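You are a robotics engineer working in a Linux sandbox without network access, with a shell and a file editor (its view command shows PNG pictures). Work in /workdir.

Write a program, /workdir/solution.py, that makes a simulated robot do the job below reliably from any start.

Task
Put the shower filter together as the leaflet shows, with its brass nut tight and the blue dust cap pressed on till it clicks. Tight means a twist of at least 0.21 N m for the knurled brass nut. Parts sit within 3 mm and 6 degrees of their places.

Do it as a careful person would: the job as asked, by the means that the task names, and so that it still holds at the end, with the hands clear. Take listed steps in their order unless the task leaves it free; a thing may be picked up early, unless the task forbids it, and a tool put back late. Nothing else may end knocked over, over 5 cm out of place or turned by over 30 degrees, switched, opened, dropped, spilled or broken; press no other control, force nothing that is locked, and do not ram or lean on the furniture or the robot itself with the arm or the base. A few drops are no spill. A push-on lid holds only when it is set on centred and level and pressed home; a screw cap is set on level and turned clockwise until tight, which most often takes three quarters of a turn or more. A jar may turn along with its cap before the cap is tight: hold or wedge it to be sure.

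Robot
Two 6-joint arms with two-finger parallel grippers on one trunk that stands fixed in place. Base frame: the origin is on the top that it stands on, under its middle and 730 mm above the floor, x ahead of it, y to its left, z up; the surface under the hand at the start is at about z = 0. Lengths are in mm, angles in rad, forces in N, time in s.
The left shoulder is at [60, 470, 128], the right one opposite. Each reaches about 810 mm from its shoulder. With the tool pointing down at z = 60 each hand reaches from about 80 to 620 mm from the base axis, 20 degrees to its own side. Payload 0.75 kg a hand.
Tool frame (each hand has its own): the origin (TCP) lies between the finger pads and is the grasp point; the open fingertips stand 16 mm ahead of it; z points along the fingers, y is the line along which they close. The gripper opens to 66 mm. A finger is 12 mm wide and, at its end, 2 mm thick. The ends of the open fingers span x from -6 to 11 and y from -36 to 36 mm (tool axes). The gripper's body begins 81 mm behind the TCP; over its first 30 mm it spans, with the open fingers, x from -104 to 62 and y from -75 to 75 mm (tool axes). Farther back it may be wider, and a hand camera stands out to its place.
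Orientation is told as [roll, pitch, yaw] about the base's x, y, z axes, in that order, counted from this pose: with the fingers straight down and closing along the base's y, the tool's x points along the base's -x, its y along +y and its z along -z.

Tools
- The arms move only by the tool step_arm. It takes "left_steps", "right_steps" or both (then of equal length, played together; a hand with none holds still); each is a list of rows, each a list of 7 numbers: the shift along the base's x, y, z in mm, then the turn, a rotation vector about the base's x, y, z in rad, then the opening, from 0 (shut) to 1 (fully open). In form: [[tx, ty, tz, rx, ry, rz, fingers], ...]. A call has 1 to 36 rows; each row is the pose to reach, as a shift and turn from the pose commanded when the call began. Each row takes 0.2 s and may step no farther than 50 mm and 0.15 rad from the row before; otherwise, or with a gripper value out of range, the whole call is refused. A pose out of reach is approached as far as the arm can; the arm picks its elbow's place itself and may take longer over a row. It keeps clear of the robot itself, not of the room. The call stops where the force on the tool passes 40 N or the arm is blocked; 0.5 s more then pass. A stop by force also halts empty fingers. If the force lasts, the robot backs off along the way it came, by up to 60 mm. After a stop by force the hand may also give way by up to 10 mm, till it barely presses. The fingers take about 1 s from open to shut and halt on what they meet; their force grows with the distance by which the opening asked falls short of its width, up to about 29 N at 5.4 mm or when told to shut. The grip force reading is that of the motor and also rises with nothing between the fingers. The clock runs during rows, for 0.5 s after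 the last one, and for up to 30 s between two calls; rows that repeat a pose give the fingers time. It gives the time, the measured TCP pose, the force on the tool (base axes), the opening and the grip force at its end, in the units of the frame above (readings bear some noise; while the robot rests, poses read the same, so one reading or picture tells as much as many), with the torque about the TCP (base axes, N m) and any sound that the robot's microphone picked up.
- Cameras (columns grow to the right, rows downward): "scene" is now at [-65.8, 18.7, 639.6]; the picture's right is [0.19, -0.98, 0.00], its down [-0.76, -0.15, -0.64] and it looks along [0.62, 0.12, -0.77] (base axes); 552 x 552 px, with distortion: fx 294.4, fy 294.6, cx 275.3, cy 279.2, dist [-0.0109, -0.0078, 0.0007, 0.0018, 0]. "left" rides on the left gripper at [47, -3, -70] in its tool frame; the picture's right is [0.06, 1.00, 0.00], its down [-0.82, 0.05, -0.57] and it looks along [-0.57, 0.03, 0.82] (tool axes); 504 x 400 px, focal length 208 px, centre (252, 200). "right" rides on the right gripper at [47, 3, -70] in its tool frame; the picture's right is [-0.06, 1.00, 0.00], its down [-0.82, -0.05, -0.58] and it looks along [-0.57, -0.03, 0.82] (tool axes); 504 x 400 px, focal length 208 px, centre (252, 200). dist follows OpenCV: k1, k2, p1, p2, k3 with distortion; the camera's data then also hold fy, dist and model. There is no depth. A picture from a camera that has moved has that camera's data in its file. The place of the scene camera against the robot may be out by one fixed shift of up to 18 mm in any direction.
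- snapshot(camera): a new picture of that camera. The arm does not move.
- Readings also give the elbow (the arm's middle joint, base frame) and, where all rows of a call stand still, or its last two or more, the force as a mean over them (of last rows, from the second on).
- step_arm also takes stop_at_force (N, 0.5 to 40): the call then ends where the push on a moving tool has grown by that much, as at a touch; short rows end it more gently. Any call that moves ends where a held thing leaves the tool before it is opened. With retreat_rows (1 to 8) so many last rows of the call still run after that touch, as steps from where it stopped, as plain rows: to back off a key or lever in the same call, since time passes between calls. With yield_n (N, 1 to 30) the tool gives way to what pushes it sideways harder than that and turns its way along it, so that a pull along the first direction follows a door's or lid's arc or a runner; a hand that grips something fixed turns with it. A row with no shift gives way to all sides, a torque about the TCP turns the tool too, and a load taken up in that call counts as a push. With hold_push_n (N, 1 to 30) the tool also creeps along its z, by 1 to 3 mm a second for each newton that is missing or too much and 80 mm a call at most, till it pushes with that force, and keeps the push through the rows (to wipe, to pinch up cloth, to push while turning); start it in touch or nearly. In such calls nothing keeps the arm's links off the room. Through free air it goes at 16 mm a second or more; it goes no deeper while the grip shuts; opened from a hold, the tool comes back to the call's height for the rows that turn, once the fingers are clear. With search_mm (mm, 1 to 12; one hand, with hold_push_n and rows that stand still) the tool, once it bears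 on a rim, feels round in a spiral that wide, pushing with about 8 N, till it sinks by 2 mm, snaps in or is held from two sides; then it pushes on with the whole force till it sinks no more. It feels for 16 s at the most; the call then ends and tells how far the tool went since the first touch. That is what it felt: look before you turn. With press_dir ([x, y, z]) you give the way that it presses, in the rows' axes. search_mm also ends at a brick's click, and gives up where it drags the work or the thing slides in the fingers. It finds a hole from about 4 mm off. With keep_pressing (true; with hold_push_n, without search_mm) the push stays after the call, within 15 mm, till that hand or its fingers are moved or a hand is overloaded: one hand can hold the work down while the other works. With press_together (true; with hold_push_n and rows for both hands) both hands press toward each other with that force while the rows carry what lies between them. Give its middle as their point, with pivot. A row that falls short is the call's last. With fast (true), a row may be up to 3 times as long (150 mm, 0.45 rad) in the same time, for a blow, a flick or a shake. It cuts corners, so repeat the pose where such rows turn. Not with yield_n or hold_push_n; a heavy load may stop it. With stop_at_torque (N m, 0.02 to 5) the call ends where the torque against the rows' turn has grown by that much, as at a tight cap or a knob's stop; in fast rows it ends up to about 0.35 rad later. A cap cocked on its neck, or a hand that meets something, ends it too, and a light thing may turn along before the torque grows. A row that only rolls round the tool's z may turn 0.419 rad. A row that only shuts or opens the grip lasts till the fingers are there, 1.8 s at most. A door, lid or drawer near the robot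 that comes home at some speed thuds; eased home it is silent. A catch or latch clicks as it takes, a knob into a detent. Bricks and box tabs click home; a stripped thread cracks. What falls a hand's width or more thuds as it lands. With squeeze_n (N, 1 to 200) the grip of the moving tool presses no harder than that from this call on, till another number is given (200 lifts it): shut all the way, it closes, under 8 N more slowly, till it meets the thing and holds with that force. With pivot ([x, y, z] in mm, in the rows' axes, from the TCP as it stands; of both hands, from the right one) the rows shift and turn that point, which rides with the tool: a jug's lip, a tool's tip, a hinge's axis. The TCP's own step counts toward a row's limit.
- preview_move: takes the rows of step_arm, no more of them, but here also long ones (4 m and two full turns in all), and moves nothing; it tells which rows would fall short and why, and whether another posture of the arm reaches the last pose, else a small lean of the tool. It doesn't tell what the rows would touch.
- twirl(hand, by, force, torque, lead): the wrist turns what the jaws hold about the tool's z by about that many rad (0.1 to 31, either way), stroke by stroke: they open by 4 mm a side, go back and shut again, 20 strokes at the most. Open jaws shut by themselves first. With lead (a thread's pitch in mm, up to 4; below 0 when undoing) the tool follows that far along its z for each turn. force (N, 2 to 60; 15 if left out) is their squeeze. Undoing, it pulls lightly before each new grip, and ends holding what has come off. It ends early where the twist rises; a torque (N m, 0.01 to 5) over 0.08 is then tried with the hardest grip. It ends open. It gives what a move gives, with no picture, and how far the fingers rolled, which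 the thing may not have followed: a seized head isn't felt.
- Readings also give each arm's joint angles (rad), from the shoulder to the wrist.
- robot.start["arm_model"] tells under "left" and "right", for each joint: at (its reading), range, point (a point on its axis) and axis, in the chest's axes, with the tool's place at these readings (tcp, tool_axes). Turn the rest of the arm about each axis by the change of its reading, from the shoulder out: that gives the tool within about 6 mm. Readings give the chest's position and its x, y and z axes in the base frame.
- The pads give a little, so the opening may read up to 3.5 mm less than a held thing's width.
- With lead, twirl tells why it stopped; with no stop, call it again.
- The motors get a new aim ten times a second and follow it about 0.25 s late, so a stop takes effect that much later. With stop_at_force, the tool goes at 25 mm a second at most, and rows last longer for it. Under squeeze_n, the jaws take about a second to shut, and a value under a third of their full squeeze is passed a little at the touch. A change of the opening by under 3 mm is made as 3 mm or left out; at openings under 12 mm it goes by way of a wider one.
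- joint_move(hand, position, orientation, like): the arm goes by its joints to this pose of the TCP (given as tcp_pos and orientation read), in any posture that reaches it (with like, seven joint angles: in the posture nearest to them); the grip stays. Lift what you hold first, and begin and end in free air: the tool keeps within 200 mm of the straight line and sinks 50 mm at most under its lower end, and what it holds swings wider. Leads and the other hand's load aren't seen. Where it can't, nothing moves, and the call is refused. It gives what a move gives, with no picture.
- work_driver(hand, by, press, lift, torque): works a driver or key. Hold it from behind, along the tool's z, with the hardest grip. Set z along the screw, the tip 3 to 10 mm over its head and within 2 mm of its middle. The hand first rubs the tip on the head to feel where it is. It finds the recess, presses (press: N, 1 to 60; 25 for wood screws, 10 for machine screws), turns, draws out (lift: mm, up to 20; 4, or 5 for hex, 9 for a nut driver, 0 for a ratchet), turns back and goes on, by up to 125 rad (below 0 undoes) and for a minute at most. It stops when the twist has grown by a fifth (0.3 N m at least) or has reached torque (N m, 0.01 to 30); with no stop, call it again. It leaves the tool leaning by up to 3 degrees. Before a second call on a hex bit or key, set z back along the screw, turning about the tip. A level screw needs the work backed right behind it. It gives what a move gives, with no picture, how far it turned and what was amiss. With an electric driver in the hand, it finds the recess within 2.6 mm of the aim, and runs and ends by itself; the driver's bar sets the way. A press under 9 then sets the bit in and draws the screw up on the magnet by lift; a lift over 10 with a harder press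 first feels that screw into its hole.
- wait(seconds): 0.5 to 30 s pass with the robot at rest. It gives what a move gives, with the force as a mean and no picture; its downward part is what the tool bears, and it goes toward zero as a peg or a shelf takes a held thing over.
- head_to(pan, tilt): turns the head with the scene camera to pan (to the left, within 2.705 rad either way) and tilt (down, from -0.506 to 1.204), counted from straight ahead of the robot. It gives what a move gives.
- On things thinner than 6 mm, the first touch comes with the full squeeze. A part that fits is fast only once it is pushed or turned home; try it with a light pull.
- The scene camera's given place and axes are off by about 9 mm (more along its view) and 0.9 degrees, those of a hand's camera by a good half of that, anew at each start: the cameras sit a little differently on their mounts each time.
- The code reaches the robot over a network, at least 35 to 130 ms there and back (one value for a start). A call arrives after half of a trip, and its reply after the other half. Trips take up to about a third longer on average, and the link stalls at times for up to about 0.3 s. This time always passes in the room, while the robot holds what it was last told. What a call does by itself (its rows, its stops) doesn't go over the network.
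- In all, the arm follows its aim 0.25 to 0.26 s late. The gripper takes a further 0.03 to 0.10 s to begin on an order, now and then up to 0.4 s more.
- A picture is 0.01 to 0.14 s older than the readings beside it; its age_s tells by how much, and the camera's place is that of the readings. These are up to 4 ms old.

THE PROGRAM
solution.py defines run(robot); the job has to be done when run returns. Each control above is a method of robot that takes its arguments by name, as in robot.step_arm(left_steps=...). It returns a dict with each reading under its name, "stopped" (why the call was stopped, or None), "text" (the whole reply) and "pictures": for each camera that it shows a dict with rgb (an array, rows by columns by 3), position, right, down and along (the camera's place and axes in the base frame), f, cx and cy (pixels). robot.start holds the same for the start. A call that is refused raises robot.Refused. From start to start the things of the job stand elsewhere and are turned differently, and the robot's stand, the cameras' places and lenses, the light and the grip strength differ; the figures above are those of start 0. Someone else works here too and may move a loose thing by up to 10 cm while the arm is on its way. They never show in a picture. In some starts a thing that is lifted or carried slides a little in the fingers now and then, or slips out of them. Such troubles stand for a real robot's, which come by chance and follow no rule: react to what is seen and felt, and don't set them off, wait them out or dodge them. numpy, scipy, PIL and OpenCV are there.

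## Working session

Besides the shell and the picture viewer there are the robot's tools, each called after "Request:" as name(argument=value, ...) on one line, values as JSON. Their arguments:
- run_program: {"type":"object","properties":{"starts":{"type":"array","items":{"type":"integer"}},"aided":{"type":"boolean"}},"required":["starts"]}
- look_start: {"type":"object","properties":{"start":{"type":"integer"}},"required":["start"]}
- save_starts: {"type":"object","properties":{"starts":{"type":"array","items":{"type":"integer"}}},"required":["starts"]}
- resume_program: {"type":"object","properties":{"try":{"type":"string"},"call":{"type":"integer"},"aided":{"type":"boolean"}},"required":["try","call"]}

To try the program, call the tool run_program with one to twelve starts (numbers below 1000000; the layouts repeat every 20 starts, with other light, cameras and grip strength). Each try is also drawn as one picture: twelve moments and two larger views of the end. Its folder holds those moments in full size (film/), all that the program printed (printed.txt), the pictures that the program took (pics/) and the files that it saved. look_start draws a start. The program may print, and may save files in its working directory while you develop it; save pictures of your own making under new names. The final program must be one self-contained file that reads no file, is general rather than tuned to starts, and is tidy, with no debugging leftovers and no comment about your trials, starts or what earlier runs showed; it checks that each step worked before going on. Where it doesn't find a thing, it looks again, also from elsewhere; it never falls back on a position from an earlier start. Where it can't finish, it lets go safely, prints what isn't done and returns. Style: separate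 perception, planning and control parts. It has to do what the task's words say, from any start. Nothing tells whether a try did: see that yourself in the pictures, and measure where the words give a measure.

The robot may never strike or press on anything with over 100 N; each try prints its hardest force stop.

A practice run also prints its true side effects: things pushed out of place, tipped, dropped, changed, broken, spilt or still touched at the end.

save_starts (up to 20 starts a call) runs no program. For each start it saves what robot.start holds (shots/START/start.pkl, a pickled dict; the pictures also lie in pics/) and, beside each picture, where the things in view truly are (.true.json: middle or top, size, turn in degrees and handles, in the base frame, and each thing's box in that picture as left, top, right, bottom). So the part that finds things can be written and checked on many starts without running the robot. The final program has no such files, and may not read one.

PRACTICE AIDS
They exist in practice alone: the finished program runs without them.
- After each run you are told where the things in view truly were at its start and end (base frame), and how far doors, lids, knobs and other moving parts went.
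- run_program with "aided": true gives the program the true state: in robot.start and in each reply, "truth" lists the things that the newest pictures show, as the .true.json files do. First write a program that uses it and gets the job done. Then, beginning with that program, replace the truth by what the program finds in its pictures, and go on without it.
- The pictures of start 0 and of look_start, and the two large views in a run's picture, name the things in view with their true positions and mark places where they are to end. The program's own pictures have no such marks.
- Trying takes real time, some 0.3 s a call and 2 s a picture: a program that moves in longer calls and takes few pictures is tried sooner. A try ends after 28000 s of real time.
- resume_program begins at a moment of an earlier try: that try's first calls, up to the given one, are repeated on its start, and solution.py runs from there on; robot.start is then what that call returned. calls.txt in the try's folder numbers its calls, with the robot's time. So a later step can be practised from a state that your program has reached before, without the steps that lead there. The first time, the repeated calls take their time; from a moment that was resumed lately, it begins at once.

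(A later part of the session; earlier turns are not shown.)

View /workdir/runs/034_start2017/film.png

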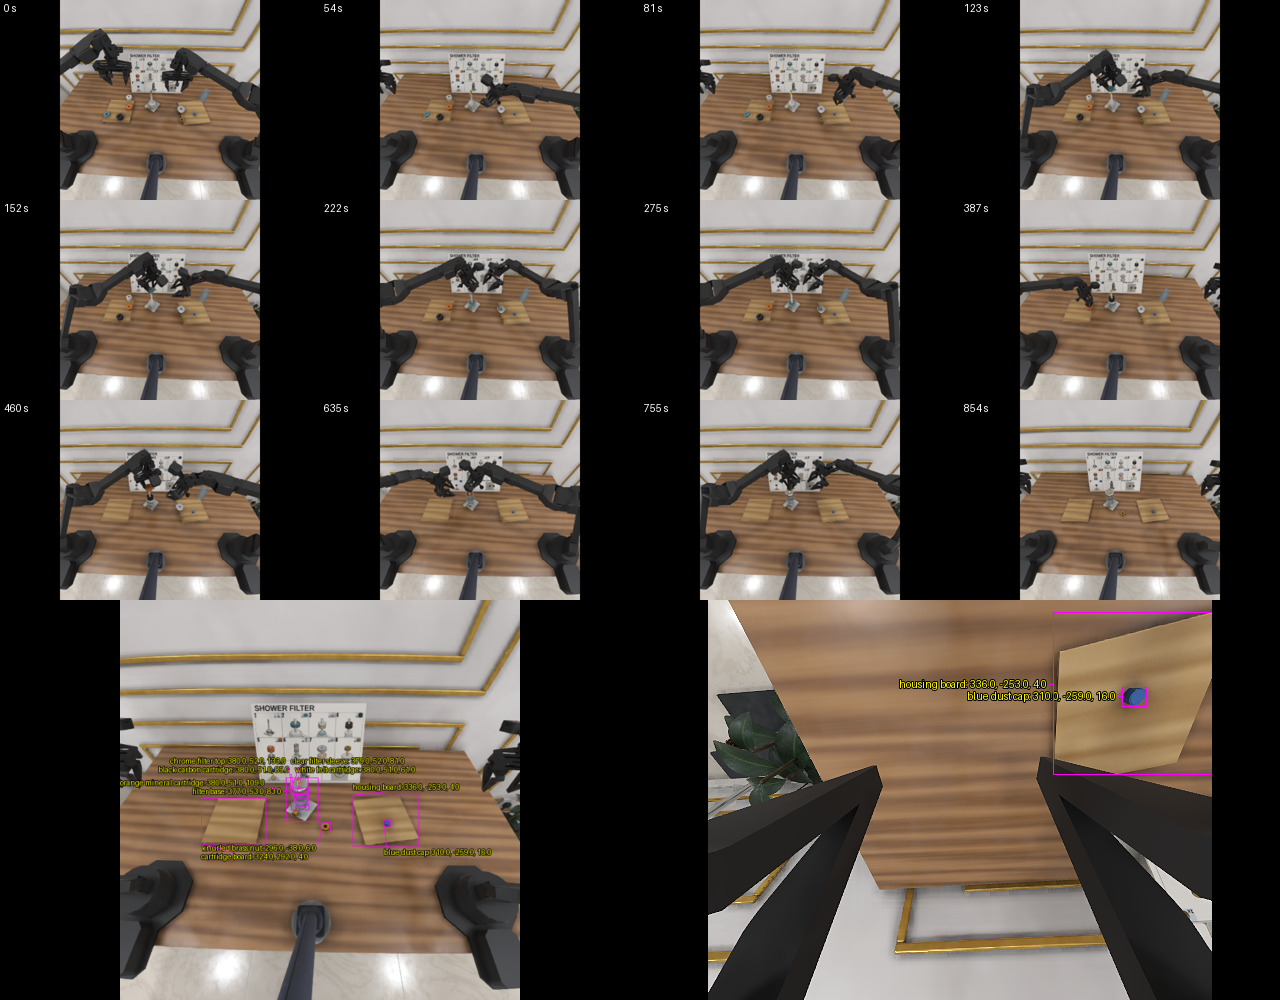

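```bash
cd /workdir; ls runs/034_start2017 runs/034_start2017/pics | head -40; ls runs/034_start2017/pics | wc -l; wc runs/034_start2017/calls.txt; sed -n 215,400p runs/034_start2017/calls.txt | cut -c1-110 | head -60
```

```text
runs/034_start2017:
calls.txt
film
film.png
pics
printed.txt
solution.py

runs/034_start2017/pics:
000_left.json
000_left.png
000_right.json
000_right.png
000_scene.json
000_scene.png
004_scene.json
004_scene.png
007_left.json
007_left.png
009_left.json
009_left.png
012_left.json
012_left.png
017_right.json
017_right.png
020_right.json
020_right.png
023_right.json
023_right.png
026_right.json
026_right.png
028_right.json
028_right.png
034_left.json
034_left.png
040_left.json
040_left.png
049_left.json
049_left.png
054_right.json
258
 396 1584 8177 runs/034_start2017/calls.txt
215 459.1 s step_arm
216 460.5 s step_arm
217 461.9 s step_arm
218 463.3 s step_arm
219 464.6 s step_arm
220 464.7 s snapshot
221 465.8 s snapshot
222 468.3 s step_arm
223 469.7 s step_arm
224 471.1 s step_arm
225 472.4 s step_arm
226 473.8 s step_arm
227 475.2 s step_arm
228 476.6 s step_arm
229 476.7 s snapshot
230 477.6 s snapshot
231 481.2 s step_arm
232 481.2 s snapshot
233 482.5 s snapshot
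234 486.4 s step_arm
235 487.9 s step_arm
236 490.5 s step_arm
237 490.6 s snapshot
238 493.5 s step_arm
239 500.6 s step_arm
240 505.0 s step_arm
241 505.1 s snapshot
242 508.8 s step_arm
243 508.9 s snapshot
244 511.1 s step_arm
245 512.5 s step_arm
246 514.1 s step_arm
247 516.1 s step_arm
248 516.1 s snapshot
249 522.9 s step_arm
250 528.8 s step_arm
251 528.8 s snapshot
252 530.2 s snapshot
253 534.3 s step_arm
254 535.6 s step_arm
255 537.0 s step_arm
256 538.4 s step_arm
257 540.1 s step_arm
258 541.5 s step_arm
259 541.6 s snapshot
260 542.5 s snapshot
261 545.3 s step_arm
262 545.4 s snapshot
263 546.2 s snapshot
264 550.7 s step_arm
265 552.1 s step_arm
266 552.2 s snapshot
267 553.3 s snapshot
268 556.0 s step_arm
269 556.1 s snapshot
270 557.0 s snapshot
271 559.5 s step_arm
272 562.1 s step_arm
273 562.3 s snapshot
274 565.8 s step_arm
```

```bash
cd /workdir && ls runs/034_start2017/pics/*.png | tail -42 | xargs -n1 basename | tr '\n' ' '; echo; sed -n 330,400p runs/034_start2017/calls.txt | tr '\n' ';'; cat dev/rec.py; cat dev/devrun.py; cat dev/resume.py
```

```text
307_left.png 308_right.png 310_left.png 311_right.png 314_left.png 319_right.png 323_right.png 328_right.png 332_left.png 333_right.png 341_left.png 342_right.png 350_left.png 351_right.png 360_left.png 361_right.png 365_left.png 366_right.png 368_left.png 369_right.png 374_left.png 379_left.png 383_left.png 394_left.png 398_right.png 399_left.png 404_right.png 405_left.png 411_right.png 412_left.png 416_right.png 417_left.png 420_right.png 421_left.png 425_right.png 426_left.png 429_right.png 430_left.png 433_right.png 434_left.png 437_left.png 443_left.png 
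330 664.4 s snapshot;331 667.6 s step_arm;332 674.9 s step_arm;333 680.9 s step_arm;334 681.0 s snapshot;335 686.5 s step_arm;336 687.8 s step_arm;337 689.2 s step_arm;338 689.3 s snapshot;339 692.1 s step_arm;340 693.5 s step_arm;341 694.9 s step_arm;342 696.3 s step_arm;343 697.7 s step_arm;344 699.1 s step_arm;345 700.5 s step_arm;346 701.9 s step_arm;347 703.7 s step_arm;348 705.7 s step_arm;349 705.8 s snapshot;350 712.2 s step_arm;351 718.7 s step_arm;352 718.8 s snapshot;353 719.9 s snapshot;354 722.3 s step_arm;355 728.7 s step_arm;356 730.5 s step_arm;357 737.1 s step_arm;358 737.1 s snapshot;359 738.3 s snapshot;360 740.4 s step_arm;361 746.9 s step_arm;362 748.7 s step_arm;363 755.2 s step_arm;364 755.2 s snapshot;365 756.3 s snapshot;366 758.2 s step_arm;367 764.7 s step_arm;368 770.4 s step_arm;369 770.4 s snapshot;370 771.2 s snapshot;371 777.8 s step_arm;372 783.5 s step_arm;373 783.6 s snapshot;374 784.4 s snapshot;375 790.9 s step_arm;376 796.6 s step_arm;377 796.7 s snapshot;378 797.5 s snapshot;379 803.7 s step_arm;380 809.4 s step_arm;381 809.5 s snapshot;382 810.3 s snapshot;383 816.6 s step_arm;384 822.3 s step_arm;385 822.4 s snapshot;386 823.1 s snapshot;387 830.7 s step_arm;388 834.9 s step_arm;389 835.0 s snapshot;390 838.1 s step_arm;391 839.5 s step_arm;392 840.6 s step_arm;393 843.0 s step_arm;394 843.1 s snapshot;395 853.3 s step_arm;396 854.4 s step_arm;
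# ---- development recorder ----
import pickle as _pk, io as _io, base64 as _b64, zlib as _zl
class _Rec:
    def __init__(self, robot):
        self._r = robot; self.Refused = robot.Refused; self.start = robot.start; self.calls = 0; self.states = {}; self.sights = {}
        self.log = [('start', {}, self._strip(robot.start))]
    def _strip(self, r):
        r = dict(r)
        r['pictures'] = {c: dict(p) for c, p in r.get('pictures', {}).items()}
        return r
    def __getattr__(self, name):
        if name.startswith('_'): raise AttributeError(name)
        f = getattr(self._r, name)
        def call(**kw):
            r = f(**kw)
            self.calls += 1
            self.log.append((name, kw, dict(self._strip(r), call=self.calls)))
            return r
        return call
    def note(self, *a):
        self.log.append(('note', a, None))
    def keep(self, label, job):
        self.states[label] = (self.calls, _dump(job))
    def save(self):
        _pk.dump(self.log, open('log.pkl', 'wb'))
        _pk.dump(self.states, open('states.pkl', 'wb'))
        _pk.dump(self.sights, open('sights.pkl', 'wb'))
def _dump(job):
    class P(_pk.Pickler):
        def persistent_id(s, o):
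            if isinstance(o, _Rec): return 'robot'
            if isinstance(o, dict) and 'stopped' in o and 'pictures' in o and o['pictures']: return 'reading'
            if isinstance(o, type) and globals().get(o.__name__) is o and o.__module__ == __name__: return 'class ' + o.__name__
    f = _io.BytesIO(); P(f, 4).dump(job); return f.getvalue()
def _load(data, robot):
    class U(_pk.Unpickler):
        def persistent_load(s, k): return robot if k == 'robot' else robot.start if k == 'reading' else globals()[k[6:]]
    return U(_io.BytesIO(data)).load()

np.set_printoptions(precision=1, suppress=True, linewidth=200)
import functools as _ft, traceback as _tb, time as _tm
_LINES=[];_T=[];_M=[]
def _say(robot,*a):
    _LINES.append(f"[{robot.calls}] "+' '.join(str(x) for x in a))
def _instrument(robot):
    init=Trouble.__init__
    def tinit(self,*a):
        init(self,*a); _say(robot,'TROUBLE',*a); _T.append(f'{robot.calls}:'+(str(a[0])[4:64] if a[0] not in _M else '"')); _M[:]=a
    Trouble.__init__=tinit
    def logged(name):
        f=getattr(Sight,name)
        def g(self,*a,**k):
            if getattr(self,'_in',0): return f(self,*a,**k)
            before=_zl.compress(_dump(self.world),1); self._in=1
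            try: r=f(self,*a,**k)
            finally: self._in=0
            robot.sights.setdefault(robot.calls,[]).append((self.camera,name,a,k,r,before,_zl.compress(_dump(self.world),1)))
            return r
        setattr(Sight,name,g)
    for name in ('review','find','find_on_post'): logged(name)
    def wrap(cls,name,after=None,keep=False):
        f=getattr(cls,name)
        def g(self,*a,**k):
            if keep: robot.keep(f"{name}_{'_'.join(str(x).split()[-1 if x in (NUT,CAP,TOP,SLEEVE) else 0] for x in a if isinstance(x,str))}_{robot.calls}",self)
            _say(robot,'>',name,*[x for x in a if isinstance(x,(str,float))])
            r=f(self,*a,**k)
            if after: _say(robot,'  ',name,*after(self,r,*a))
            return r
        g.__name__=name; g.__qualname__=f.__qualname__
        setattr(cls,name,g)
    D=np.array([1,1,1,57.3,57.3,57.3])
    wrap(Job,'mount',keep=True); wrap(Job,'tighten',keep=True); wrap(Job,'press_cap',keep=True)
    wrap(Job,'fetch',lambda j,r,n:(r,j.world.gaps[r],'lean',round(np.degrees(np.arccos(-j.world.grip(n)[2,2]))),'grip',j.world.grip(n)[:3,3]))
    wrap(Job,'thread',keep=True); wrap(Job,'set_down'); wrap(Job,'align',lambda j,r,n,e,f,h,g:(len(e),g[:2],motion_between(j.world.on_post(f,h),j.world.pose(n))*D)); wrap(Job,'enter',lambda j,r,n,*a:(j.world.from_post(n),)); wrap(Job,'hold_base'); wrap(Rig,'study',lambda j,r,*a:(r,))
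    wrap(Job,'seated',lambda j,r,n,s:(n,r,j.world.from_post(n)-SEATS[n]*Z))
    wrap(Job,'pull_nut',lambda j,r,s:(r,))
    wrap(Job,'grip_nut',lambda j,r,s,a:(a,round(r,1),j.world.gaps[s],j.arms[s].reading[s+'_grasp_force']))
    wrap(Planner,'release_height',lambda p,r,n,*a:(round(r-SEATS[n]),))
    roll=Arm.roll
    def rl(self,*a,**k):
        try: roll(self,*a,**k)
        finally:
            if not self.opening: _LINES[-1]+=f' {self.twist:.2f}'+'!'*bool(self.reading['stopped'])
    Arm.roll=rl
    loosen=World.loosen
    def lo(self,name,sigma):
        if sigma is SHOVED or sigma is SLID: _say(robot,'   slack',name)
        loosen(self,name,sigma)
    World.loosen=lo
    press=Arm.press
    def pr(self,force,keep=False):
        press(self,force,keep); _say(robot,'   press',force,self.reading[self.side+'_force'],self.sounds)
    Arm.press=pr
_run=run
def _go(robot,body):
    _instrument(robot); t=_tm.process_time()
    try: body()
    except Exception:
        _LINES.append(_tb.format_exc()); print(_tb.format_exc()[-600:])
    finally:
        last=[r for n,k,r in robot.log if r and 'time' in r][-1]
        print(*_T,'cpu',round(_tm.process_time()-t))
        open('trace.txt','w').write('\n'.join(_LINES)); robot.save()
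def run(robot):
    robot=_Rec(robot)
    _go(robot,lambda:_run(robot))
# usage: resume.py run label -> builds solution.py that loads the state and goes on with the job's steps
import sys,pickle,base64,zlib,glob
run,label=sys.argv[1:3]
st=pickle.load(open(f'/workdir/runs/{run}/states.pkl','rb'))
if label not in st: print(list(st));sys.exit()
calls,data=st[label]
s=''.join(open(f).read() for f in sorted(glob.glob('/workdir/src/[a-h]_*.py')))+open('/workdir/dev/rec.py').read()+open('/workdir/dev/devrun.py').read()
s+=f'''
_STATE={base64.b64encode(zlib.compress(data))!r}
def run(robot):
    robot=_Rec(robot);robot.calls={calls}
    def body():
        job=_load(_zl.decompress(_b64.b64decode(_STATE)),robot)
        {sys.argv[3] if len(sys.argv)>3 else 'job.run(); job.persist(job.stand_clear)'}
    _go(robot,body)
'''
open('/workdir/solution.py','w').write(s);print('resume',run,'call',calls)
```

```bash
cd /workdir && sed -n 1,380p src/d_perception.py
```

```text
# ----------------------------------------------------------------------------------------
# Perception
# ----------------------------------------------------------------------------------------

class View:
    """One picture, freed of distortion, with maps of its edges and colours."""

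    DIRECTIONS = 8

    def __init__(self, picture):
        self.rgb, self.focal = picture["rgb"], picture["f"]
        self.centre = np.array([picture["cx"], picture["cy"]]) - 0.5
        if "dist" in picture:
            lens = np.array([[self.focal, 0, self.centre[0]], [0, picture["fy"], self.centre[1]], [0, 0, 1]])
            square = lens.copy()
            square[1, 1] = self.focal
            self.rgb = cv2.undistort(self.rgb, lens, np.array(picture["dist"]), None, square)
        self.smooth = cv2.GaussianBlur(self.rgb.astype(np.float32), (0, 0), 0.6)
        self.size = np.array(self.rgb.shape[1::-1])
        self.free = np.full(self.rgb.shape[:2], -np.inf, np.float32)    # how far each pixel sees past the robot
        self.free[4:-4, 4:-4] = np.inf
        self.densities, self.likeness = {}, {}

    def project(self, points):
        """Pixels of points given in the camera's frame; far outside for those behind it."""
        return points[..., :2] * (self.focal / np.maximum(points[..., 2:], 1e-3)) + self.centre

    def read(self, image, points, *layer):
        pixels = np.rint(np.clip(self.project(points), 0, self.size - 1)).astype(int)
        return image[(*layer, pixels[..., 1], pixels[..., 0])]

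    def shows(self, points):
        return self.read(self.free, points) > points[..., 2]

    def cover(self, corners, margin=4):
        """Leaves out what the hull of these corners hides."""
        points = np.linspace(corners[:, None], corners[None], 8).reshape(-1, 3)
        points = points[points[:, 2] > 8]
        if len(points):
            hull = cv2.convexHull(np.rint(self.project(points)).astype(np.int32))
            mask = cv2.fillConvexPoly(np.zeros(self.free.shape, np.uint8), hull, 1)
            mask = cv2.polylines(mask, [hull], True, 1, 2 * margin + 1) > 0
            self.free[mask] = np.minimum(self.free[mask], points[:, 2].min())

    def uncover(self):
        self.free[self.free > 0] = np.inf

    def table_colour(self, points):
        """Colour of the wood among these points of the table, or None if too little shows."""
        colours = np.log(self.read(self.smooth, points[self.shows(points)]) + 6)
        wood = colours[colours[:, 0] - colours[:, 2] > 0.3]
        return np.median(wood, axis=0) if len(wood) > 40 else None

    def develop(self, table):
        """Works out the maps, with the table's colour as the measure of light and cast."""
        red, green, blue = np.moveaxis(np.log(self.smooth + 6) - table.astype(np.float32), -1, 0)
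        self.tones = np.stack([(red + green + blue) / 3, red - green, green - blue], -1)
        self.levels = self.smooth * np.float32(100 / np.exp(table.mean()))
        soft = cv2.GaussianBlur(self.levels, (0, 0), 0.7)
        across, down = (cv2.Sobel(soft, cv2.CV_32F, *order, scale=1 / 8) for order in ((1, 0), (0, 1)))
        xx, xy, yy = ((a * b).sum(-1) for a, b in ((across, across), (across, down), (down, down)))
        normals = heading(np.arange(self.DIRECTIONS) * np.pi / self.DIRECTIONS).astype(np.float32)
        steep = np.sqrt([abs(c * c * xx + 2 * c * s * xy + s * s * yy) for c, s, _ in normals])
        self.edge = (steep - np.roll(steep, self.DIRECTIONS // 2, 0)) / (steep.max(0) + 5) * (self.free > 0)

    def density(self, colour):
        if colour not in self.densities:
            self.densities[colour] = sum(
                np.exp(-0.5 * (((self.tones - np.float32(mean)) / np.float32(spread)) ** 2).sum(-1))
                / np.float32(np.prod(spread)) for mean, spread in COLOURS[colour])
        return self.densities[colour]

    def like(self, colour, points):
        """For each point, the chance that it shows, and in that colour rather than a rival."""
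        if colour not in self.likeness:
            own, rest = self.density(colour), sum(map(self.density, RIVALS.get(colour, WOODS)))
            self.likeness[colour] = np.stack([own / (own + rest + 5), self.free], -1)
        chance, free = np.moveaxis(self.read(self.likeness[colour], points), -1, 0)
        return chance * (free > points[..., 2])

    def nearest_edges(self, pixels, normals, reach):
        """How far along each normal the most fitting edge lies, in pixels, and its strength."""
        steps = np.arange(-reach - 1, reach + 1.01, 0.5)
        profile = 0
        for aside in (-1, 0, 1):
            at = (pixels + aside * normals[:, ::-1] * [1, -1])[:, None] + steps[:, None] * normals[:, None]
            profile = profile + cv2.remap(self.levels, at.astype(np.float32), None, cv2.INTER_CUBIC) / 3
        slope = length(profile[:, 2:] - profile[:, :-2])
        before, here, after, steps = slope[:, :-2], slope[:, 1:-1], slope[:, 2:], steps[2:-2]
        merit = ((here >= before) & (here >= after)) * np.sqrt(here) * np.exp(-1.4 * (steps / reach) ** 2)
        best = np.arange(len(pixels)), merit.argmax(1)
        bend = np.minimum(before[best] - 2 * here[best] + after[best], -1e-6)
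        found = merit[best] > 0
        return steps[best[1]] + found * 0.25 * (before[best] - after[best]) / bend, found * here[best]


class Match:
    """One guess at a shape's pose, seen from the camera, and how well the picture bears it out."""

    def __init__(self, expected, covariance, unlikely=0.0, premise=None):
        self.expected, self.covariance, self.unlikely, self.premise = expected, covariance, unlikely, premise
        self.pose, self.spread = expected, 1.3 * np.linalg.cholesky(covariance)
        self.score = 0.0        # edges and colour together
        self.colour = 0.0       # share of the shape that shows its colour
        self.support = 0.0      # share of its edges that lie on edges of the picture
        self.information = None

    def pin(self, middle, slack):
        """Confines the search to within slack of the line of sight to the shape's middle."""
        ray = unit(inverse(self.pose @ middle)[:3, 3])
        across = (np.eye(3) - np.outer(ray, ray)) @ adjoint(inverse(middle))[:3] / slack
        self.spread = np.linalg.cholesky(np.linalg.inv(np.linalg.inv(self.covariance) + across.T @ across))

    @property
    def surprise(self):
        """Distance from the expected pose, in sigmas."""
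        motion = motion_between(self.expected, self.pose)
        return np.sqrt(motion @ np.linalg.solve(self.covariance, motion))

    @property
    def worth(self):
        return self.score + 0.5 * self.support - 0.01 * self.surprise ** 2 - self.unlikely


class Matcher:
    """Finds the pose of one shape in one picture.

    Others and riders, (pose, shape) each, may hide it; the riders' poses are in its own frame.
    """

    def __init__(self, view, shape, others=(), riders=()):
        self.view, self.shape, self.others, self.riders = view, shape, others, riders

    def visible(self, points, pose):
        """Which of the shape's own points show when it has that pose."""
        points = place(pose, points)
        seen = self.view.shows(points)
        for where, shape in [*self.others, *((pose @ seat, shape) for seat, shape in self.riders)]:
            back = inverse(where)
            seen &= ~shape.hides(place(back, points), back[:3, 3], 1.0)
        return seen

    def edges(self, pose):
        pixel = length((pose @ self.shape.middle)[:3, 3]) / self.view.focal
        return self.shape.edges(inverse(pose)[:3, 3], pixel)

    def shares_in_view(self, pose):
        """The shares of the shape's edges and of its body that show."""
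        edges = self.visible(self.edges(pose)[0], pose)
        return edges.sum() / max(len(edges), 1), self.visible(self.shape.inner, pose).mean()

    def outline(self, pose):
        """The edge points that show at this pose, and their normals in the picture."""
        points, directions = self.edges(pose)
        seen = self.visible(points, pose)
        points, directions = points[seen], directions[seen]
        run = self.view.project(place(pose, points + 0.01 * directions)) - self.view.project(place(pose, points))
        return points, unit(run[:, ::-1] * [1, -1])

    def colour_scores(self, poses, inner, outer):
        inside, outside = (self.view.like(self.shape.colour, place(poses, cloud)).sum(-1) / max(len(cloud), 8)
                           for cloud in (inner, outer))
        return inside, inside - outside

    def end_score(self, pose, tries):
        """Marks down the poses at which the end in view looks like the other end."""
        mark, eye = self.shape.mark, inverse(pose @ self.shape.middle)[:3, 3]
        ring, face = heading(np.arange(12) * np.pi / 6), (eye[2] > 0) * self.shape.height * Z
        first, second = (self.view.read(self.view.tones, place(tries, radius * ring + face)) for radius in mark.radii)
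        excess = np.median(length(first - second), axis=-1) / mark.contrast - 1
        facing_mark = np.clip(2.5 * unit(eye)[2], -1, 1) * (1 if mark.on_top else -1)
        return -0.45 * np.clip(-1.5 * facing_mark * excess, 0, abs(facing_mark))

    def rate(self, match, tries):
        """Moves the match to the best of the tried poses, all of them close to it."""
        pose = match.pose
        points, normals = self.outline(pose)
        layer = np.rint(np.arctan2(normals[:, 1], normals[:, 0]) / np.pi * View.DIRECTIONS).astype(int)
        thin = slice(None, None, len(points) // 120 + 1)
        edges = self.view.read(self.view.edge, place(tries, points[thin]), layer[thin] % View.DIRECTIONS)
        clouds = self.shape.inner, self.shape.surround(inverse(pose)[:3, 3])
        inside, contrast = self.colour_scores(tries, *(cloud[self.visible(cloud, pose)] for cloud in clouds))
        scores = edges.sum(-1) / max(edges.shape[-1], 12) + 0.5 * contrast
        if self.shape.mark:
            scores += self.end_score(pose, tries)
        best = scores.argmax()
        match.pose, match.score, match.colour = tries[best], scores[best], inside[best]

    def refine(self, match):
        """Fits the edges to a fraction of a pixel, weighed against what was expected."""
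        prior = np.linalg.inv(match.covariance)
        for reach in (3, 3, 2, 2, 2, 2):
            points, normals = self.outline(match.pose)
            if len(points) < 8:
                match.score = match.support = 0.0
                return
            seen = place(match.pose, points)
            pixels = self.view.project(seen)
            offsets, strength = self.view.nearest_edges(pixels, normals, reach)
            pull = np.c_[normals, -(normals * seen[:, :2]).sum(1) / seen[:, 2]] * self.view.focal / seen[:, 2:]
            pull = pull @ match.pose[:3, :3]
            swelling = np.sign((normals * (pixels - pixels.mean(0))).sum(1))
            effect = np.c_[pull, np.cross(points, pull), swelling]
            weights = np.clip(strength / 8, 0, 1) ** 2 / (1 + (offsets / (0.25 * reach)) ** 2) ** 2
            weights *= min(1, 30 / len(points)) / 0.35 ** 2
            normal, moment = (effect.T * weights) @ effect, effect.T @ (weights * offsets)
            coupling = normal[:6, 6] / (normal[6, 6] + 1 / 0.25 ** 2)
            match.information = normal[:6, :6] - np.outer(coupling, normal[6, :6])
            moment = moment[:6] - coupling * moment[6] - prior @ motion_between(match.expected, match.pose)
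            match.pose = match.pose @ moved(np.linalg.solve(match.information + prior, moment))
        tolerance = np.maximum(1, self.shape.knurl * self.view.focal / length(seen))
        match.support = np.mean(np.clip(strength / 5, 0, 1) * np.exp(-(offsets / tolerance) ** 2))
        self.rate(match, match.pose[None])

    def best(self, matches):
        """Searches at random round each match, ever narrower and dropping the worst, then refines."""
        matches = list(matches)
        for stage in range(6):
            count = 1200 if stage == 0 and len(matches) < 4 else 300
            for match in matches:
                motions = RANDOM.normal(size=(count, 6)) @ match.spread.T * 0.6 ** stage
                motions[0] = 0
                self.rate(match, match.pose @ moved(motions))
            matches.sort(key=lambda match: -match.worth)
            del matches[max(4, len(matches) // 2):]
        for match in matches:
            self.refine(match)
        return max(matches, key=lambda match: match.worth)


class Seeker(Matcher):
    """A matcher for a thing that may lie anywhere. It marks down poses behind or inside other things."""

    def burial(self, pose):
        points = place(pose, self.shape.inner)
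        hidden = self.view.shows(points) & ~self.visible(self.shape.inner, pose)
        inside = sum(shape.distance(place(inverse(where), points)) < -1 for where, shape in self.others)
        return hidden.mean() + 3 * np.mean(inside)

    def rate(self, match, tries):
        super().rate(match, tries)
        match.score -= self.burial(match.pose)


class Belief:
    """A tree of poses with one joint Gaussian over their errors: a Kalman filter.

    An entry is a pose in its parent's frame, or the offsets of an arm's six joints.
    """

    def __init__(self):
        self.covariance = np.zeros((0, 0))
        self.slots, self.values, self.parents, self.joints = {}, {}, {}, {}

    def declare(self, key, value, sigma, parent=None, about=np.eye(4)):
        """Starts an entry anew; sigma is in its own axes, for turns about the given frame."""
        if key not in self.slots:
            self.slots[key] = slice(len(self.covariance), len(self.covariance) + 6)
            self.covariance = np.pad(self.covariance, (0, 6))
        self.values[key], self.parents[key] = value, parent
        self.forget(key, 0, sigma, about)

    def forget(self, key, kept, sigma, about=np.eye(4)):
        """Scales an entry's error by kept and adds a new, independent one."""
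        slot, root = self.slots[key], adjoint(about) * sigma
        self.covariance[slot] *= kept
        self.covariance[:, slot] *= kept
        self.covariance[slot, slot] += root @ root.T

    def chain(self, key):
        """The entry's pose in the base frame, and how all the errors move it."""
        if key is None:
            return np.eye(4), np.zeros((6, len(self.covariance)))
        pose, effect = self.chain(self.parents[key])
        if key in self.joints:
            tool, motions = joint_motions(self.joints[key] + self.values[key])
            effect[:, self.slots[key]] += adjoint(pose) @ motions
            return pose @ tool, effect
        pose = pose @ self.values[key]
        effect[:, self.slots[key]] += adjoint(pose)
        return pose, effect

    def pose(self, key):
        return self.chain(key)[0]

    def relative(self, observer, key, error):
        """The entry as the observer should see it: pose, effect of the errors, covariance."""
        (eye, eye_effect), (pose, effect) = self.chain(observer), self.chain(key)
        effect = adjoint(inverse(pose)) @ (effect - eye_effect)
        return inverse(eye) @ pose, effect, effect @ self.covariance @ effect.T + np.diag(error) ** 2

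    def correct(self, observer, key, error, seen, information):
        """Takes in a fit that has already been weighed against the expected pose."""
        expected, effect, covariance = self.relative(observer, key, error)
        gain = self.covariance @ effect.T @ np.linalg.inv(covariance)
        change = gain @ motion_between(expected, seen)
        gained = covariance - np.linalg.inv(np.linalg.inv(covariance) + information)
        self.covariance -= gain @ gained @ gain.T
        self.covariance = (self.covariance + self.covariance.T) / 2
        for entry, slot in self.slots.items():
            value = self.values[entry]
            self.values[entry] = value + change[slot] if entry in self.joints else value @ moved(change[slot])


PLAY = np.array([0.35, 0.35, 0.35, 0.0012, 0.0012, 0.0012])


def table_grid(step):
    """Places on the table where things may stand."""
    return box_corners(np.arange(20, 680, step), np.arange(-640, 641, step), [0])


FLAT = [30, 30, 0.3, 0.002, 0.002, 0.1]
PROPPED = [30, 30, 2, 0.07, 0.07, 0.2]
ROLLED = [30, 30, 0.4, 0.01, 0.01, 0.2]
LOOSE = [30, 30, 3, 0.15, 0.15, 0.2]
JOLTED = [1.5, 1.5, 0, 0, 0, 0.03]
SHOVED = [7, 7, 0.3, 0.003, 0.003, 0.15]
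GRIPPED = np.array([2, 1.2, 2, 0.04, 0.08, 0.04])
SLID = [4, 0.5, 4, 0.03, 0.25, 0.03]
THREADED = [0.5, 0.5, 4, 0.015, 0.015, 0]
COCKED = [2.5, 2.5, 3, 0.2, 0.2, 0]


def upright_poses(shape):
    """The shape standing on the origin: on its foot and, if that differs, on its head."""
    return [np.eye(4)] + [shape.upended] * (not shape.two_ended)


def lying_poses(shape):
    hinges = heading(np.arange(6 if shape.two_ended else 12) * np.pi / 6)
    return list(pose_of(shape.radius * Z, np.pi / 2 * hinges) @ inverse(shape.middle))


def propped(shape, outside, outward):
    """The shape with one side on a board, its centre that far outside the board's edge."""
    tilts = np.linspace(np.arcsin(BOARD_HEIGHT / 2 / shape.radius), 0.7, 40)
    reached = BOARD_HEIGHT / np.tan(tilts) - shape.radius * np.cos(tilts) + shape.height / 2 * np.sin(tilts)
    tilt = tilts[np.argmin(abs(reached - outside) + 10 * tilts)]
    return pose_of(shape.radius * np.sin(tilt) * Z, tilt * np.cross(Z, outward))


def usual_poses(name):
    """Poses at the origin that between them cover the thing's look from afar."""
    shape = SHAPES[name]
    if name == LEAFLET:
        leaning = turned(Y, LEAFLET_LEAN - np.pi / 2) @ pose_of(shape.radius * X)
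        return list(turned(Z, np.arange(-0.4, 0.41, 0.1)) @ leaning)
    if not shape.round:
        return list(turned(Z, np.arange(6) * np.pi / 12))
    return [shifted(pose, BOARD_HEIGHT / 2 * Z) for pose in [np.eye(4)] + lying_poses(shape) * (name == SLEEVE)]


class World:
    """Where the arms, the cameras and the things truly are, as learnt from pictures."""

    def __init__(self, robot):
        self.robot, self.belief = robot, Belief()
        self.located = set()    # things whose place is known
        self.studied = set()    # of those, the ones that a hand's camera has made out in full
        self.held = dict.fromkeys(SIDES)
        self.at_post = set()    # parts that were last let go on the post
        self.stack = []         # of those, the ones that were seen to sit there
        self.shoulders, self.gaps, self.table_colours = {}, {}, {}
        start, declare = robot.start, self.belief.declare
        for side in SIDES:
            self.shoulders[side] = shoulder_pose(start, side)
            mount = inverse(read_tool(start, side)) @ read_camera(start["pictures"][side])
            declare((side, "shoulder"), self.shoulders[side], [3, 3, 3, 0.006, 0.006, 0.004])
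            declare((side, "joints"), np.zeros(6), [0.015, 0.01, 0.01, 0.04, 0.03, 0.04], (side, "shoulder"))
            declare((side, "tool"), np.eye(4), PLAY, (side, "joints"))
            declare(side, mount, [6, 6, 7, 0.01, 0.01, 0.01], (side, "tool"))
            self.belief.joints[side, "joints"] = joints_for(inverse(self.shoulders[side]) @ read_tool(start, side))
        declare("head", read_camera(start["pictures"]["scene"]), 0)
        declare("scene", np.eye(4), [12, 12, 14, 0.015, 0.015, 0.015], "head")
        self.note(start)

    # The arms
```

```bash
cd /workdir && sed -n 380,710p src/d_perception.py
```

```text
    # The arms

    def note(self, reading):
        """Takes in the arms' readings. An arm's play changes as it travels."""
        for side in SIDES:
            joints, play = joints_for(inverse(self.shoulders[side]) @ read_tool(reading, side)), (side, "tool")
            kept = np.exp(-abs(joints - self.joints(side)).sum() / 0.6)
            self.belief.joints[side, "joints"], self.gaps[side] = joints, reading[side + "_finger_gap"]
            self.belief.values[play] = moved(kept * motion_between(np.eye(4), self.belief.values[play]))
            self.belief.forget(play, kept, PLAY * np.sqrt(1 - kept ** 2))

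    def joints(self, side):
        return self.belief.joints[side, "joints"]

    def tool(self, side):
        return self.belief.pose((side, "tool"))

    def links_at(self, side, joints):
        """True poses of the links and the tool at these joint readings."""
        values = self.belief.values
        *links, tool = (values[side, "shoulder"] @ link for link in link_poses(joints + values[side, "joints"]))
        return [*links, tool @ values[side, "tool"]]

    def joints_at(self, side, tool):
        """Joint readings at which the tool truly has that pose."""
        values = self.belief.values
        flange = inverse(values[side, "shoulder"]) @ tool @ inverse(values[side, "tool"])
        return joints_for(flange) - values[side, "joints"]

    # The things

    def pose(self, name):
        return self.belief.pose(name)

    def centre(self, name):
        return SHAPES[name].centre(self.pose(name))

    def upheaval(self, name, pose):
        """How unlikely it is that the part has come to point like that pose."""
        before = self.pose(name)[:3, 2] if name in self.belief.values else Z
        return 0.02 * (1 - pose[2, 2]) + (0.06 if name in self.studied else 0.03) * (1 - before @ pose[:3, 2])

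    def neighbours(self, name):
        """The other located things, without those that ride on this one."""
        return self.located - {name, *(self.stack if name == BASE else ())}

    def on_post(self, frame, height):
        """The pose on the post's axis at that height, turned about it like the frame."""
        base = self.pose(BASE)
        way = (inverse(base) @ frame)[:2, 0]
        return base @ pose_of(height * Z, np.arctan2(way[1], way[0]) * Z)

    def from_post(self, name):
        """The middle of a part's underside, in the base's frame."""
        return (inverse(self.pose(BASE)) @ self.pose(name))[:3, 3]

    def nearest_step(self, point):
        """How far a point lies outside the nearest board or foot plate, and in what direction."""
        steps = [(np.inf, X)]
        for name in self.located & {BASE, *BOARDS}:
            pose = self.pose(name)
            local = place(inverse(pose), point)[0] * [1, 1, 0]
            beyond = abs(local) - SHAPES[name].radius
            outward = np.maximum(beyond, 0) if beyond.max() > 0 else 1.0 * (beyond == beyond[:2].max())
            steps.append((length(outward) if beyond.max() > 0 else beyond.max(),
                          pose[:3, :3] @ unit(outward * np.sign(local))))
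        return min(steps, key=lambda step: step[0])

    def put(self, name, pose, sigma, parent=None):
        """Takes the thing to be at that pose, riding on the parent, within sigma in the parent's axes."""
        pose = inverse(self.belief.pose(parent)) @ pose
        self.belief.declare(name, pose, sigma, parent, SHAPES[name].pivot(pose))
        self.located.add(name)

    def loosen(self, name, sigma):
        """Allows for the thing having moved by about sigma, in its parent's axes."""
        self.belief.forget(name, 1, sigma, SHAPES[name].pivot(self.belief.values[name]))

    def lose(self, name):
        self.located.discard(name)
        self.studied.discard(name)
        if name in self.stack:
            self.stack.remove(name)

    def sides_near(self, name):
        """The hands, an empty one first, and of two empty ones the one whose shoulder is nearer."""
        return sorted(SIDES, key=lambda side: (self.held[side] is not None,
                                               length(self.shoulders[side][:3, 3] - self.centre(name))))

    # What the hands carry

    def holder(self, name):
        return next((side for side in SIDES if self.held[side] == name), None)

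    def grip(self, name):
        """The pose of the tool that carries the part, in the part's frame."""
        return inverse(self.belief.values[name])

    def take(self, name, side, pose):
        self.put(name, pose, GRIPPED, (side, "tool"))
        self.held[side] = name
        self.at_post.discard(name)

    def release(self, side):
        """The part leaves the hand; where it comes to rest remains to be seen."""
        name, self.held[side] = self.held[side], None
        if length(self.from_post(name)[:2]) < 15:
            self.at_post.add(name)
        self.put(name, self.pose(name), LOOSE)
        self.lose(name)

    # Pictures

    def turn_head(self, pan, tilt):
        self.robot.head_to(pan=pan, tilt=tilt)
        self.belief.forget("scene", 1, [5, 5, 5, 0.004, 0.004, 0.004])

    def snapshot(self, camera):
        return Sight(self, camera, self.robot.snapshot(camera=camera)["pictures"][camera])


class Sight:
    """One picture set against the world, to find things in it and to correct the world by."""

    def __init__(self, world, camera, picture):
        self.world, self.belief, self.camera, self.view = world, world.belief, camera, View(picture)
        if camera == "scene":
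            self.belief.values["head"] = read_camera(picture)
        self.cover_robot()
        table, earlier = self.view.table_colour(self.bare_table()), world.table_colours.setdefault(camera, [])
        if table is not None:
            earlier.append(table)
        self.view.develop(np.median(earlier or [USUAL_TABLE], axis=0))

    def from_base(self):
        return inverse(self.belief.pose(self.camera))

    def cover_robot(self):
        world, from_base = self.world, self.from_base()
        for side in SIDES:
            links = world.links_at(side, world.joints(side))
            for link, corners in ARM_HULLS + HAND_HULLS * (side != self.camera):
                pose = world.shoulders[side] if link is None else links[link]
                self.view.cover(place(from_base @ pose, corners))
            for corners in Fingers(world.gaps[side]).corners:
                self.view.cover(place(from_base @ links[-1], corners))
        if self.camera == "scene":
            self.view.cover(place(from_base, rod_corners(HEAD_POST.radius, 0, 60)))

    def bare_table(self):
        """Points of the table, in the camera's frame, that are near it and that no thing hides."""
        from_base = self.from_base()
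        points = place(from_base, table_grid(12))
        points = points[length(points) < (1200 if self.camera == "scene" else 450)]
        for name in self.world.located:
            back = inverse(from_base @ self.world.pose(name))
            points = points[~SHAPES[name].hides(place(back, points), back[:3, 3], 10)]
        return points

    def matcher(self, name, kind=Matcher):
        from_base = self.from_base()
        others = [(from_base @ self.world.pose(other), SHAPES[other])
                  for other in self.world.neighbours(name) - set(BOARDS)]
        riders = [(self.belief.values[part], SHAPES[part]) for part in self.world.stack if name == BASE]
        return kind(self.view, SHAPES[name], others, riders)

    def expect(self, key, shape, *more):
        expected, _, covariance = self.belief.relative(self.camera, key, shape.error)
        return Match(expected, covariance, *more)

    def accept(self, key, shape, match):
        self.belief.correct(self.camera, key, shape.error, match.pose, match.information)

    def set_camera(self):
        """Learns from the fingers' edges how the hand's camera sits on its mount."""
        key, fingers = (self.camera, "tool"), Fingers(self.world.gaps[self.camera])
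        self.view.uncover()
        match = Matcher(self.view, fingers).best(self.expect(key, fingers) for _ in range(3))
        if match.support > 0.6:
            self.accept(key, fingers, match)

    def track(self, name, slack):
        """Looks for a located thing at its place or, less readily, within slack of it.

        Tells True if it is there, False if it is gone, and None if the picture doesn't say.
        """
        matcher, shape, pose = self.matcher(name), SHAPES[name], self.world.pose(name)
        edge_share, body_share = matcher.shares_in_view(self.from_base() @ pose)
        if edge_share < 0.3:
            return None
        matches = [self.expect(name, shape) for _ in range(2)]
        if slack is not None:
            root = adjoint(shape.pivot(self.belief.values[name])) * slack
            doubt = 0.05 + 14 / len(matcher.outline(matches[0].expected)[0])     # few edges fit by chance
            matches += [Match(matches[0].expected, matches[0].covariance + root @ root.T, doubt, slack)
                        for _ in range(3)]
        match = matcher.best(matches)
        if match.support < (0.55 if match.colour > 0.25 else 0.7) or match.surprise > 5:
            return False if body_share > 0.6 and match.colour < 0.25 else None
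        if match.premise is not None:
            self.world.loosen(name, match.premise)
        self.accept(name, shape, match)
        return True

    def candidates(self, name, seeker, near, reach):
        """The places, best first, where the picture shows the thing's colour in its size."""
        shape, from_base = SHAPES[name], self.from_base()
        spots = table_grid(np.clip(shape.radius / 4, 3, 12))
        if near is not None:
            spots = spots[length((spots - near)[:, :2]) < reach]
        spots = spots[Matcher(self.view, shape, seeker.others).visible(spots + shape.middle[:3, 3], from_base)]
        for other in self.world.neighbours(name):
            if (other in BOARDS) == (name in BOARDS):
                points = place(inverse(self.world.pose(other)), spots + (22 if other == BASE else 8) * Z)
                spots = spots[SHAPES[other].distance(points) > 0.4 * shape.radius]
        poses = np.concatenate([shifted(pose, spots) for pose in usual_poses(name)])
        thin = slice(None, None, 2)
        _, scores = seeker.colour_scores(from_base @ poses, shape.inner[thin], shape.outer[thin])
        middles, found = shape.centre(poses), []
        while len(found) < 4 and len(scores) and scores.max() > 0.12:
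            best = scores.argmax()
            plausible = seeker.burial(from_base @ poses[best]) < 0.5
            found += [poses[best]] * int(plausible)
            scores[length(middles - middles[best]) < (1.5 if plausible else 0.5) * shape.radius] = 0
        return found

    def in_line(self, pose, shape, point):
        """The pose shifted level until the shape's centre is on the line of sight to the point."""
        centre, ray = shape.centre(pose), point - self.belief.pose(self.camera)[:3, 3]
        return shifted(pose, point + ray * (centre[2] - point[2]) / ray[2] - centre)

    def rests(self, name, candidate):
        """How a thing at about that place may rest: (pose, sigma, how unlikely that is) each."""
        shape, spot = SHAPES[name], SHAPES[name].centre(candidate)
        if not shape.round:
            return [(candidate, FLAT, 0)]
        if self.camera == "scene":
            rests = [(pose, PROPPED, 0.2 * (pose[2, 2] < 0.5)) for pose in [np.eye(4), *lying_poses(shape)]]
            return [(self.in_line(shifted(pose, BOARD_HEIGHT / 2 * Z), shape, spot), *more) for pose, *more in rests]
        outside, outward = self.world.nearest_step(spot)
        rests = []
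        for pose in lying_poses(shape):
            rests += [(shifted(pose, 3 * Z), LOOSE, 0.1)]
            rests += [(pose, ROLLED, 0)] * int(outside > -10)
            rests += [(shifted(pose, BOARD_HEIGHT * Z), ROLLED, 0)] * int(outside < 10)
        for pose in upright_poses(shape):
            rests += [(pose, FLAT, 0.15 * (outside < shape.radius - 8)),
                      (shifted(pose, BOARD_HEIGHT * Z), FLAT, 0.15 * (outside > 8))]
            if -4 < outside < 1.3 * shape.radius + 6:
                rests += [(propped(shape, outside, outward) @ pose, PROPPED, 0.03)] * 2
            rests += [(pose_of(6 * Z, 0.3 * hinge) @ pose, LOOSE, 0.2) for hinge in heading(np.arange(5) * 0.4 * np.pi)]
        if shape.two_ended:
            rests = [(min(pose, pose @ shape.upended, key=partial(self.world.upheaval, name)), *more)
                     for pose, *more in rests]
        return [(self.in_line(pose, shape, spot), sigma, unlikely + self.world.upheaval(name, pose))
                for pose, sigma, unlikely in rests]

    def guesses(self, name, candidates):
        """Matches for all the ways to rest at these places, in groups: standing, lying and upended."""
        shape, groups = SHAPES[name], {}
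        for candidate in candidates:
            for pose, sigma, unlikely in self.rests(name, candidate):
                self.belief.declare("guess", pose, sigma, about=shape.pivot(pose))
                match = self.expect("guess", shape, unlikely, (pose, sigma))
                match.pin(shape.middle, np.clip(0.25 * shape.radius, 3, 10))
                groups.setdefault(round(pose[2, 2]), []).append(match)
        return groups.values()

    def find(self, name, near=None, reach=0.0):
        """Seeks the thing anew, anywhere or within reach of a place; tells whether it was found."""
        shape, seeker = SHAPES[name], self.matcher(name, Seeker)
        candidates = self.candidates(name, seeker, near, reach)
        if name in self.world.located and shape.round:
            candidates = candidates[:2] + [self.world.pose(name)]
        matches = [match for match in map(seeker.best, self.guesses(name, candidates))
                   if match.worth > 0.8 and match.colour > (0.1 if match.support > 0.7 else 0.25)]
        if not matches:
            return False
        match = max(matches, key=lambda match: match.worth + 1.5 * match.support)
        pose, sigma = match.premise
        if shape.round and length(match.pose[:3, 3]) > 220:
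            sigma = np.maximum(sigma, [0, 0, 4, 0.1, 0.1, 0])
        self.world.put(name, pose, sigma)
        match.expected, _, match.covariance = self.belief.relative(self.camera, name, shape.error)
        seeker.refine(match)
        self.accept(name, shape, match)
        if self.camera != "scene":
            self.world.studied.add(name)
        return True

    def find_on_post(self, name):
        """Seeks the part on the post, from its seat upward; tells whether it was found."""
        world = self.world
        world.lose(name)
        self.review()
        places = [(height, THREADED) for height in np.arange(SEATS[name], POST_HEIGHT, 12)]
        for height, sigma in [*places, (POST_HEIGHT - 1, COCKED)]:
            world.put(name, world.pose(BASE) @ pose_of(height * Z), sigma, BASE)
            if self.track(name, None):
                world.studied.add(name)
                return True
        world.lose(name)
        return False

    def review(self, anew=None, slack=None):
        """Checks the things near the camera against the world; returns those that it made out.

        The thing named by anew is sought afresh; slack tells how far others may have moved.
        """
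        world, seen = self.world, set()
        slack = {**dict.fromkeys([BASE, *BOARDS], SHOVED), **dict.fromkeys(world.held.values(), SLID), **(slack or {})}
        for name in [name for name in SHAPES if name in {anew, *world.located} - {*world.stack[:-2]}]:
            shape, spot, pose = SHAPES[name], world.centre(name), self.from_base() @ world.pose(name)
            distance, found = length(shape.centre(pose)), None
            if name == anew:
                found = False
            elif name in world.studied or not shape.round:
                found = self.track(name, slack.get(name)) if distance < 400 or name == LEAFLET else None
            elif distance < 330 and self.matcher(name).shares_in_view(pose)[1] > 0.9:
                found = False
            if found is False and name not in world.stack and not world.holder(name):
                found = self.find(name, spot, 130)
                if not found and name in SEATS:
                    world.lose(name)
            if found:
                seen.add(name)
                world.studied.add(name)
        return seen
```

```bash
cd /workdir && cat > /tmp/mont.py <<'E'
import sys,cv2,numpy as np
run=sys.argv[1]; names=sys.argv[2:]
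ims=[]
for n in names:
    im=cv2.imread(f'/workdir/runs/{run}/pics/{n}.png'); im=cv2.resize(im,(504,400))
    cv2.putText(im,n,(5,18),0,0.6,(0,255,255),2); ims.append(im)
while len(ims)%3: ims.append(np.zeros_like(ims[0]))
cv2.imwrite('/tmp/m.png',np.vstack([np.hstack(ims[i:i+3]) for i in range(0,len(ims),3)]))
E
python3 /tmp/mont.py 034_start2017 374_left 379_left 383_left 394_left 398_right 399_left 404_right 405_left 417_left; cp /tmp/mont.py dev/mont.py
```

```text
(no output)
```

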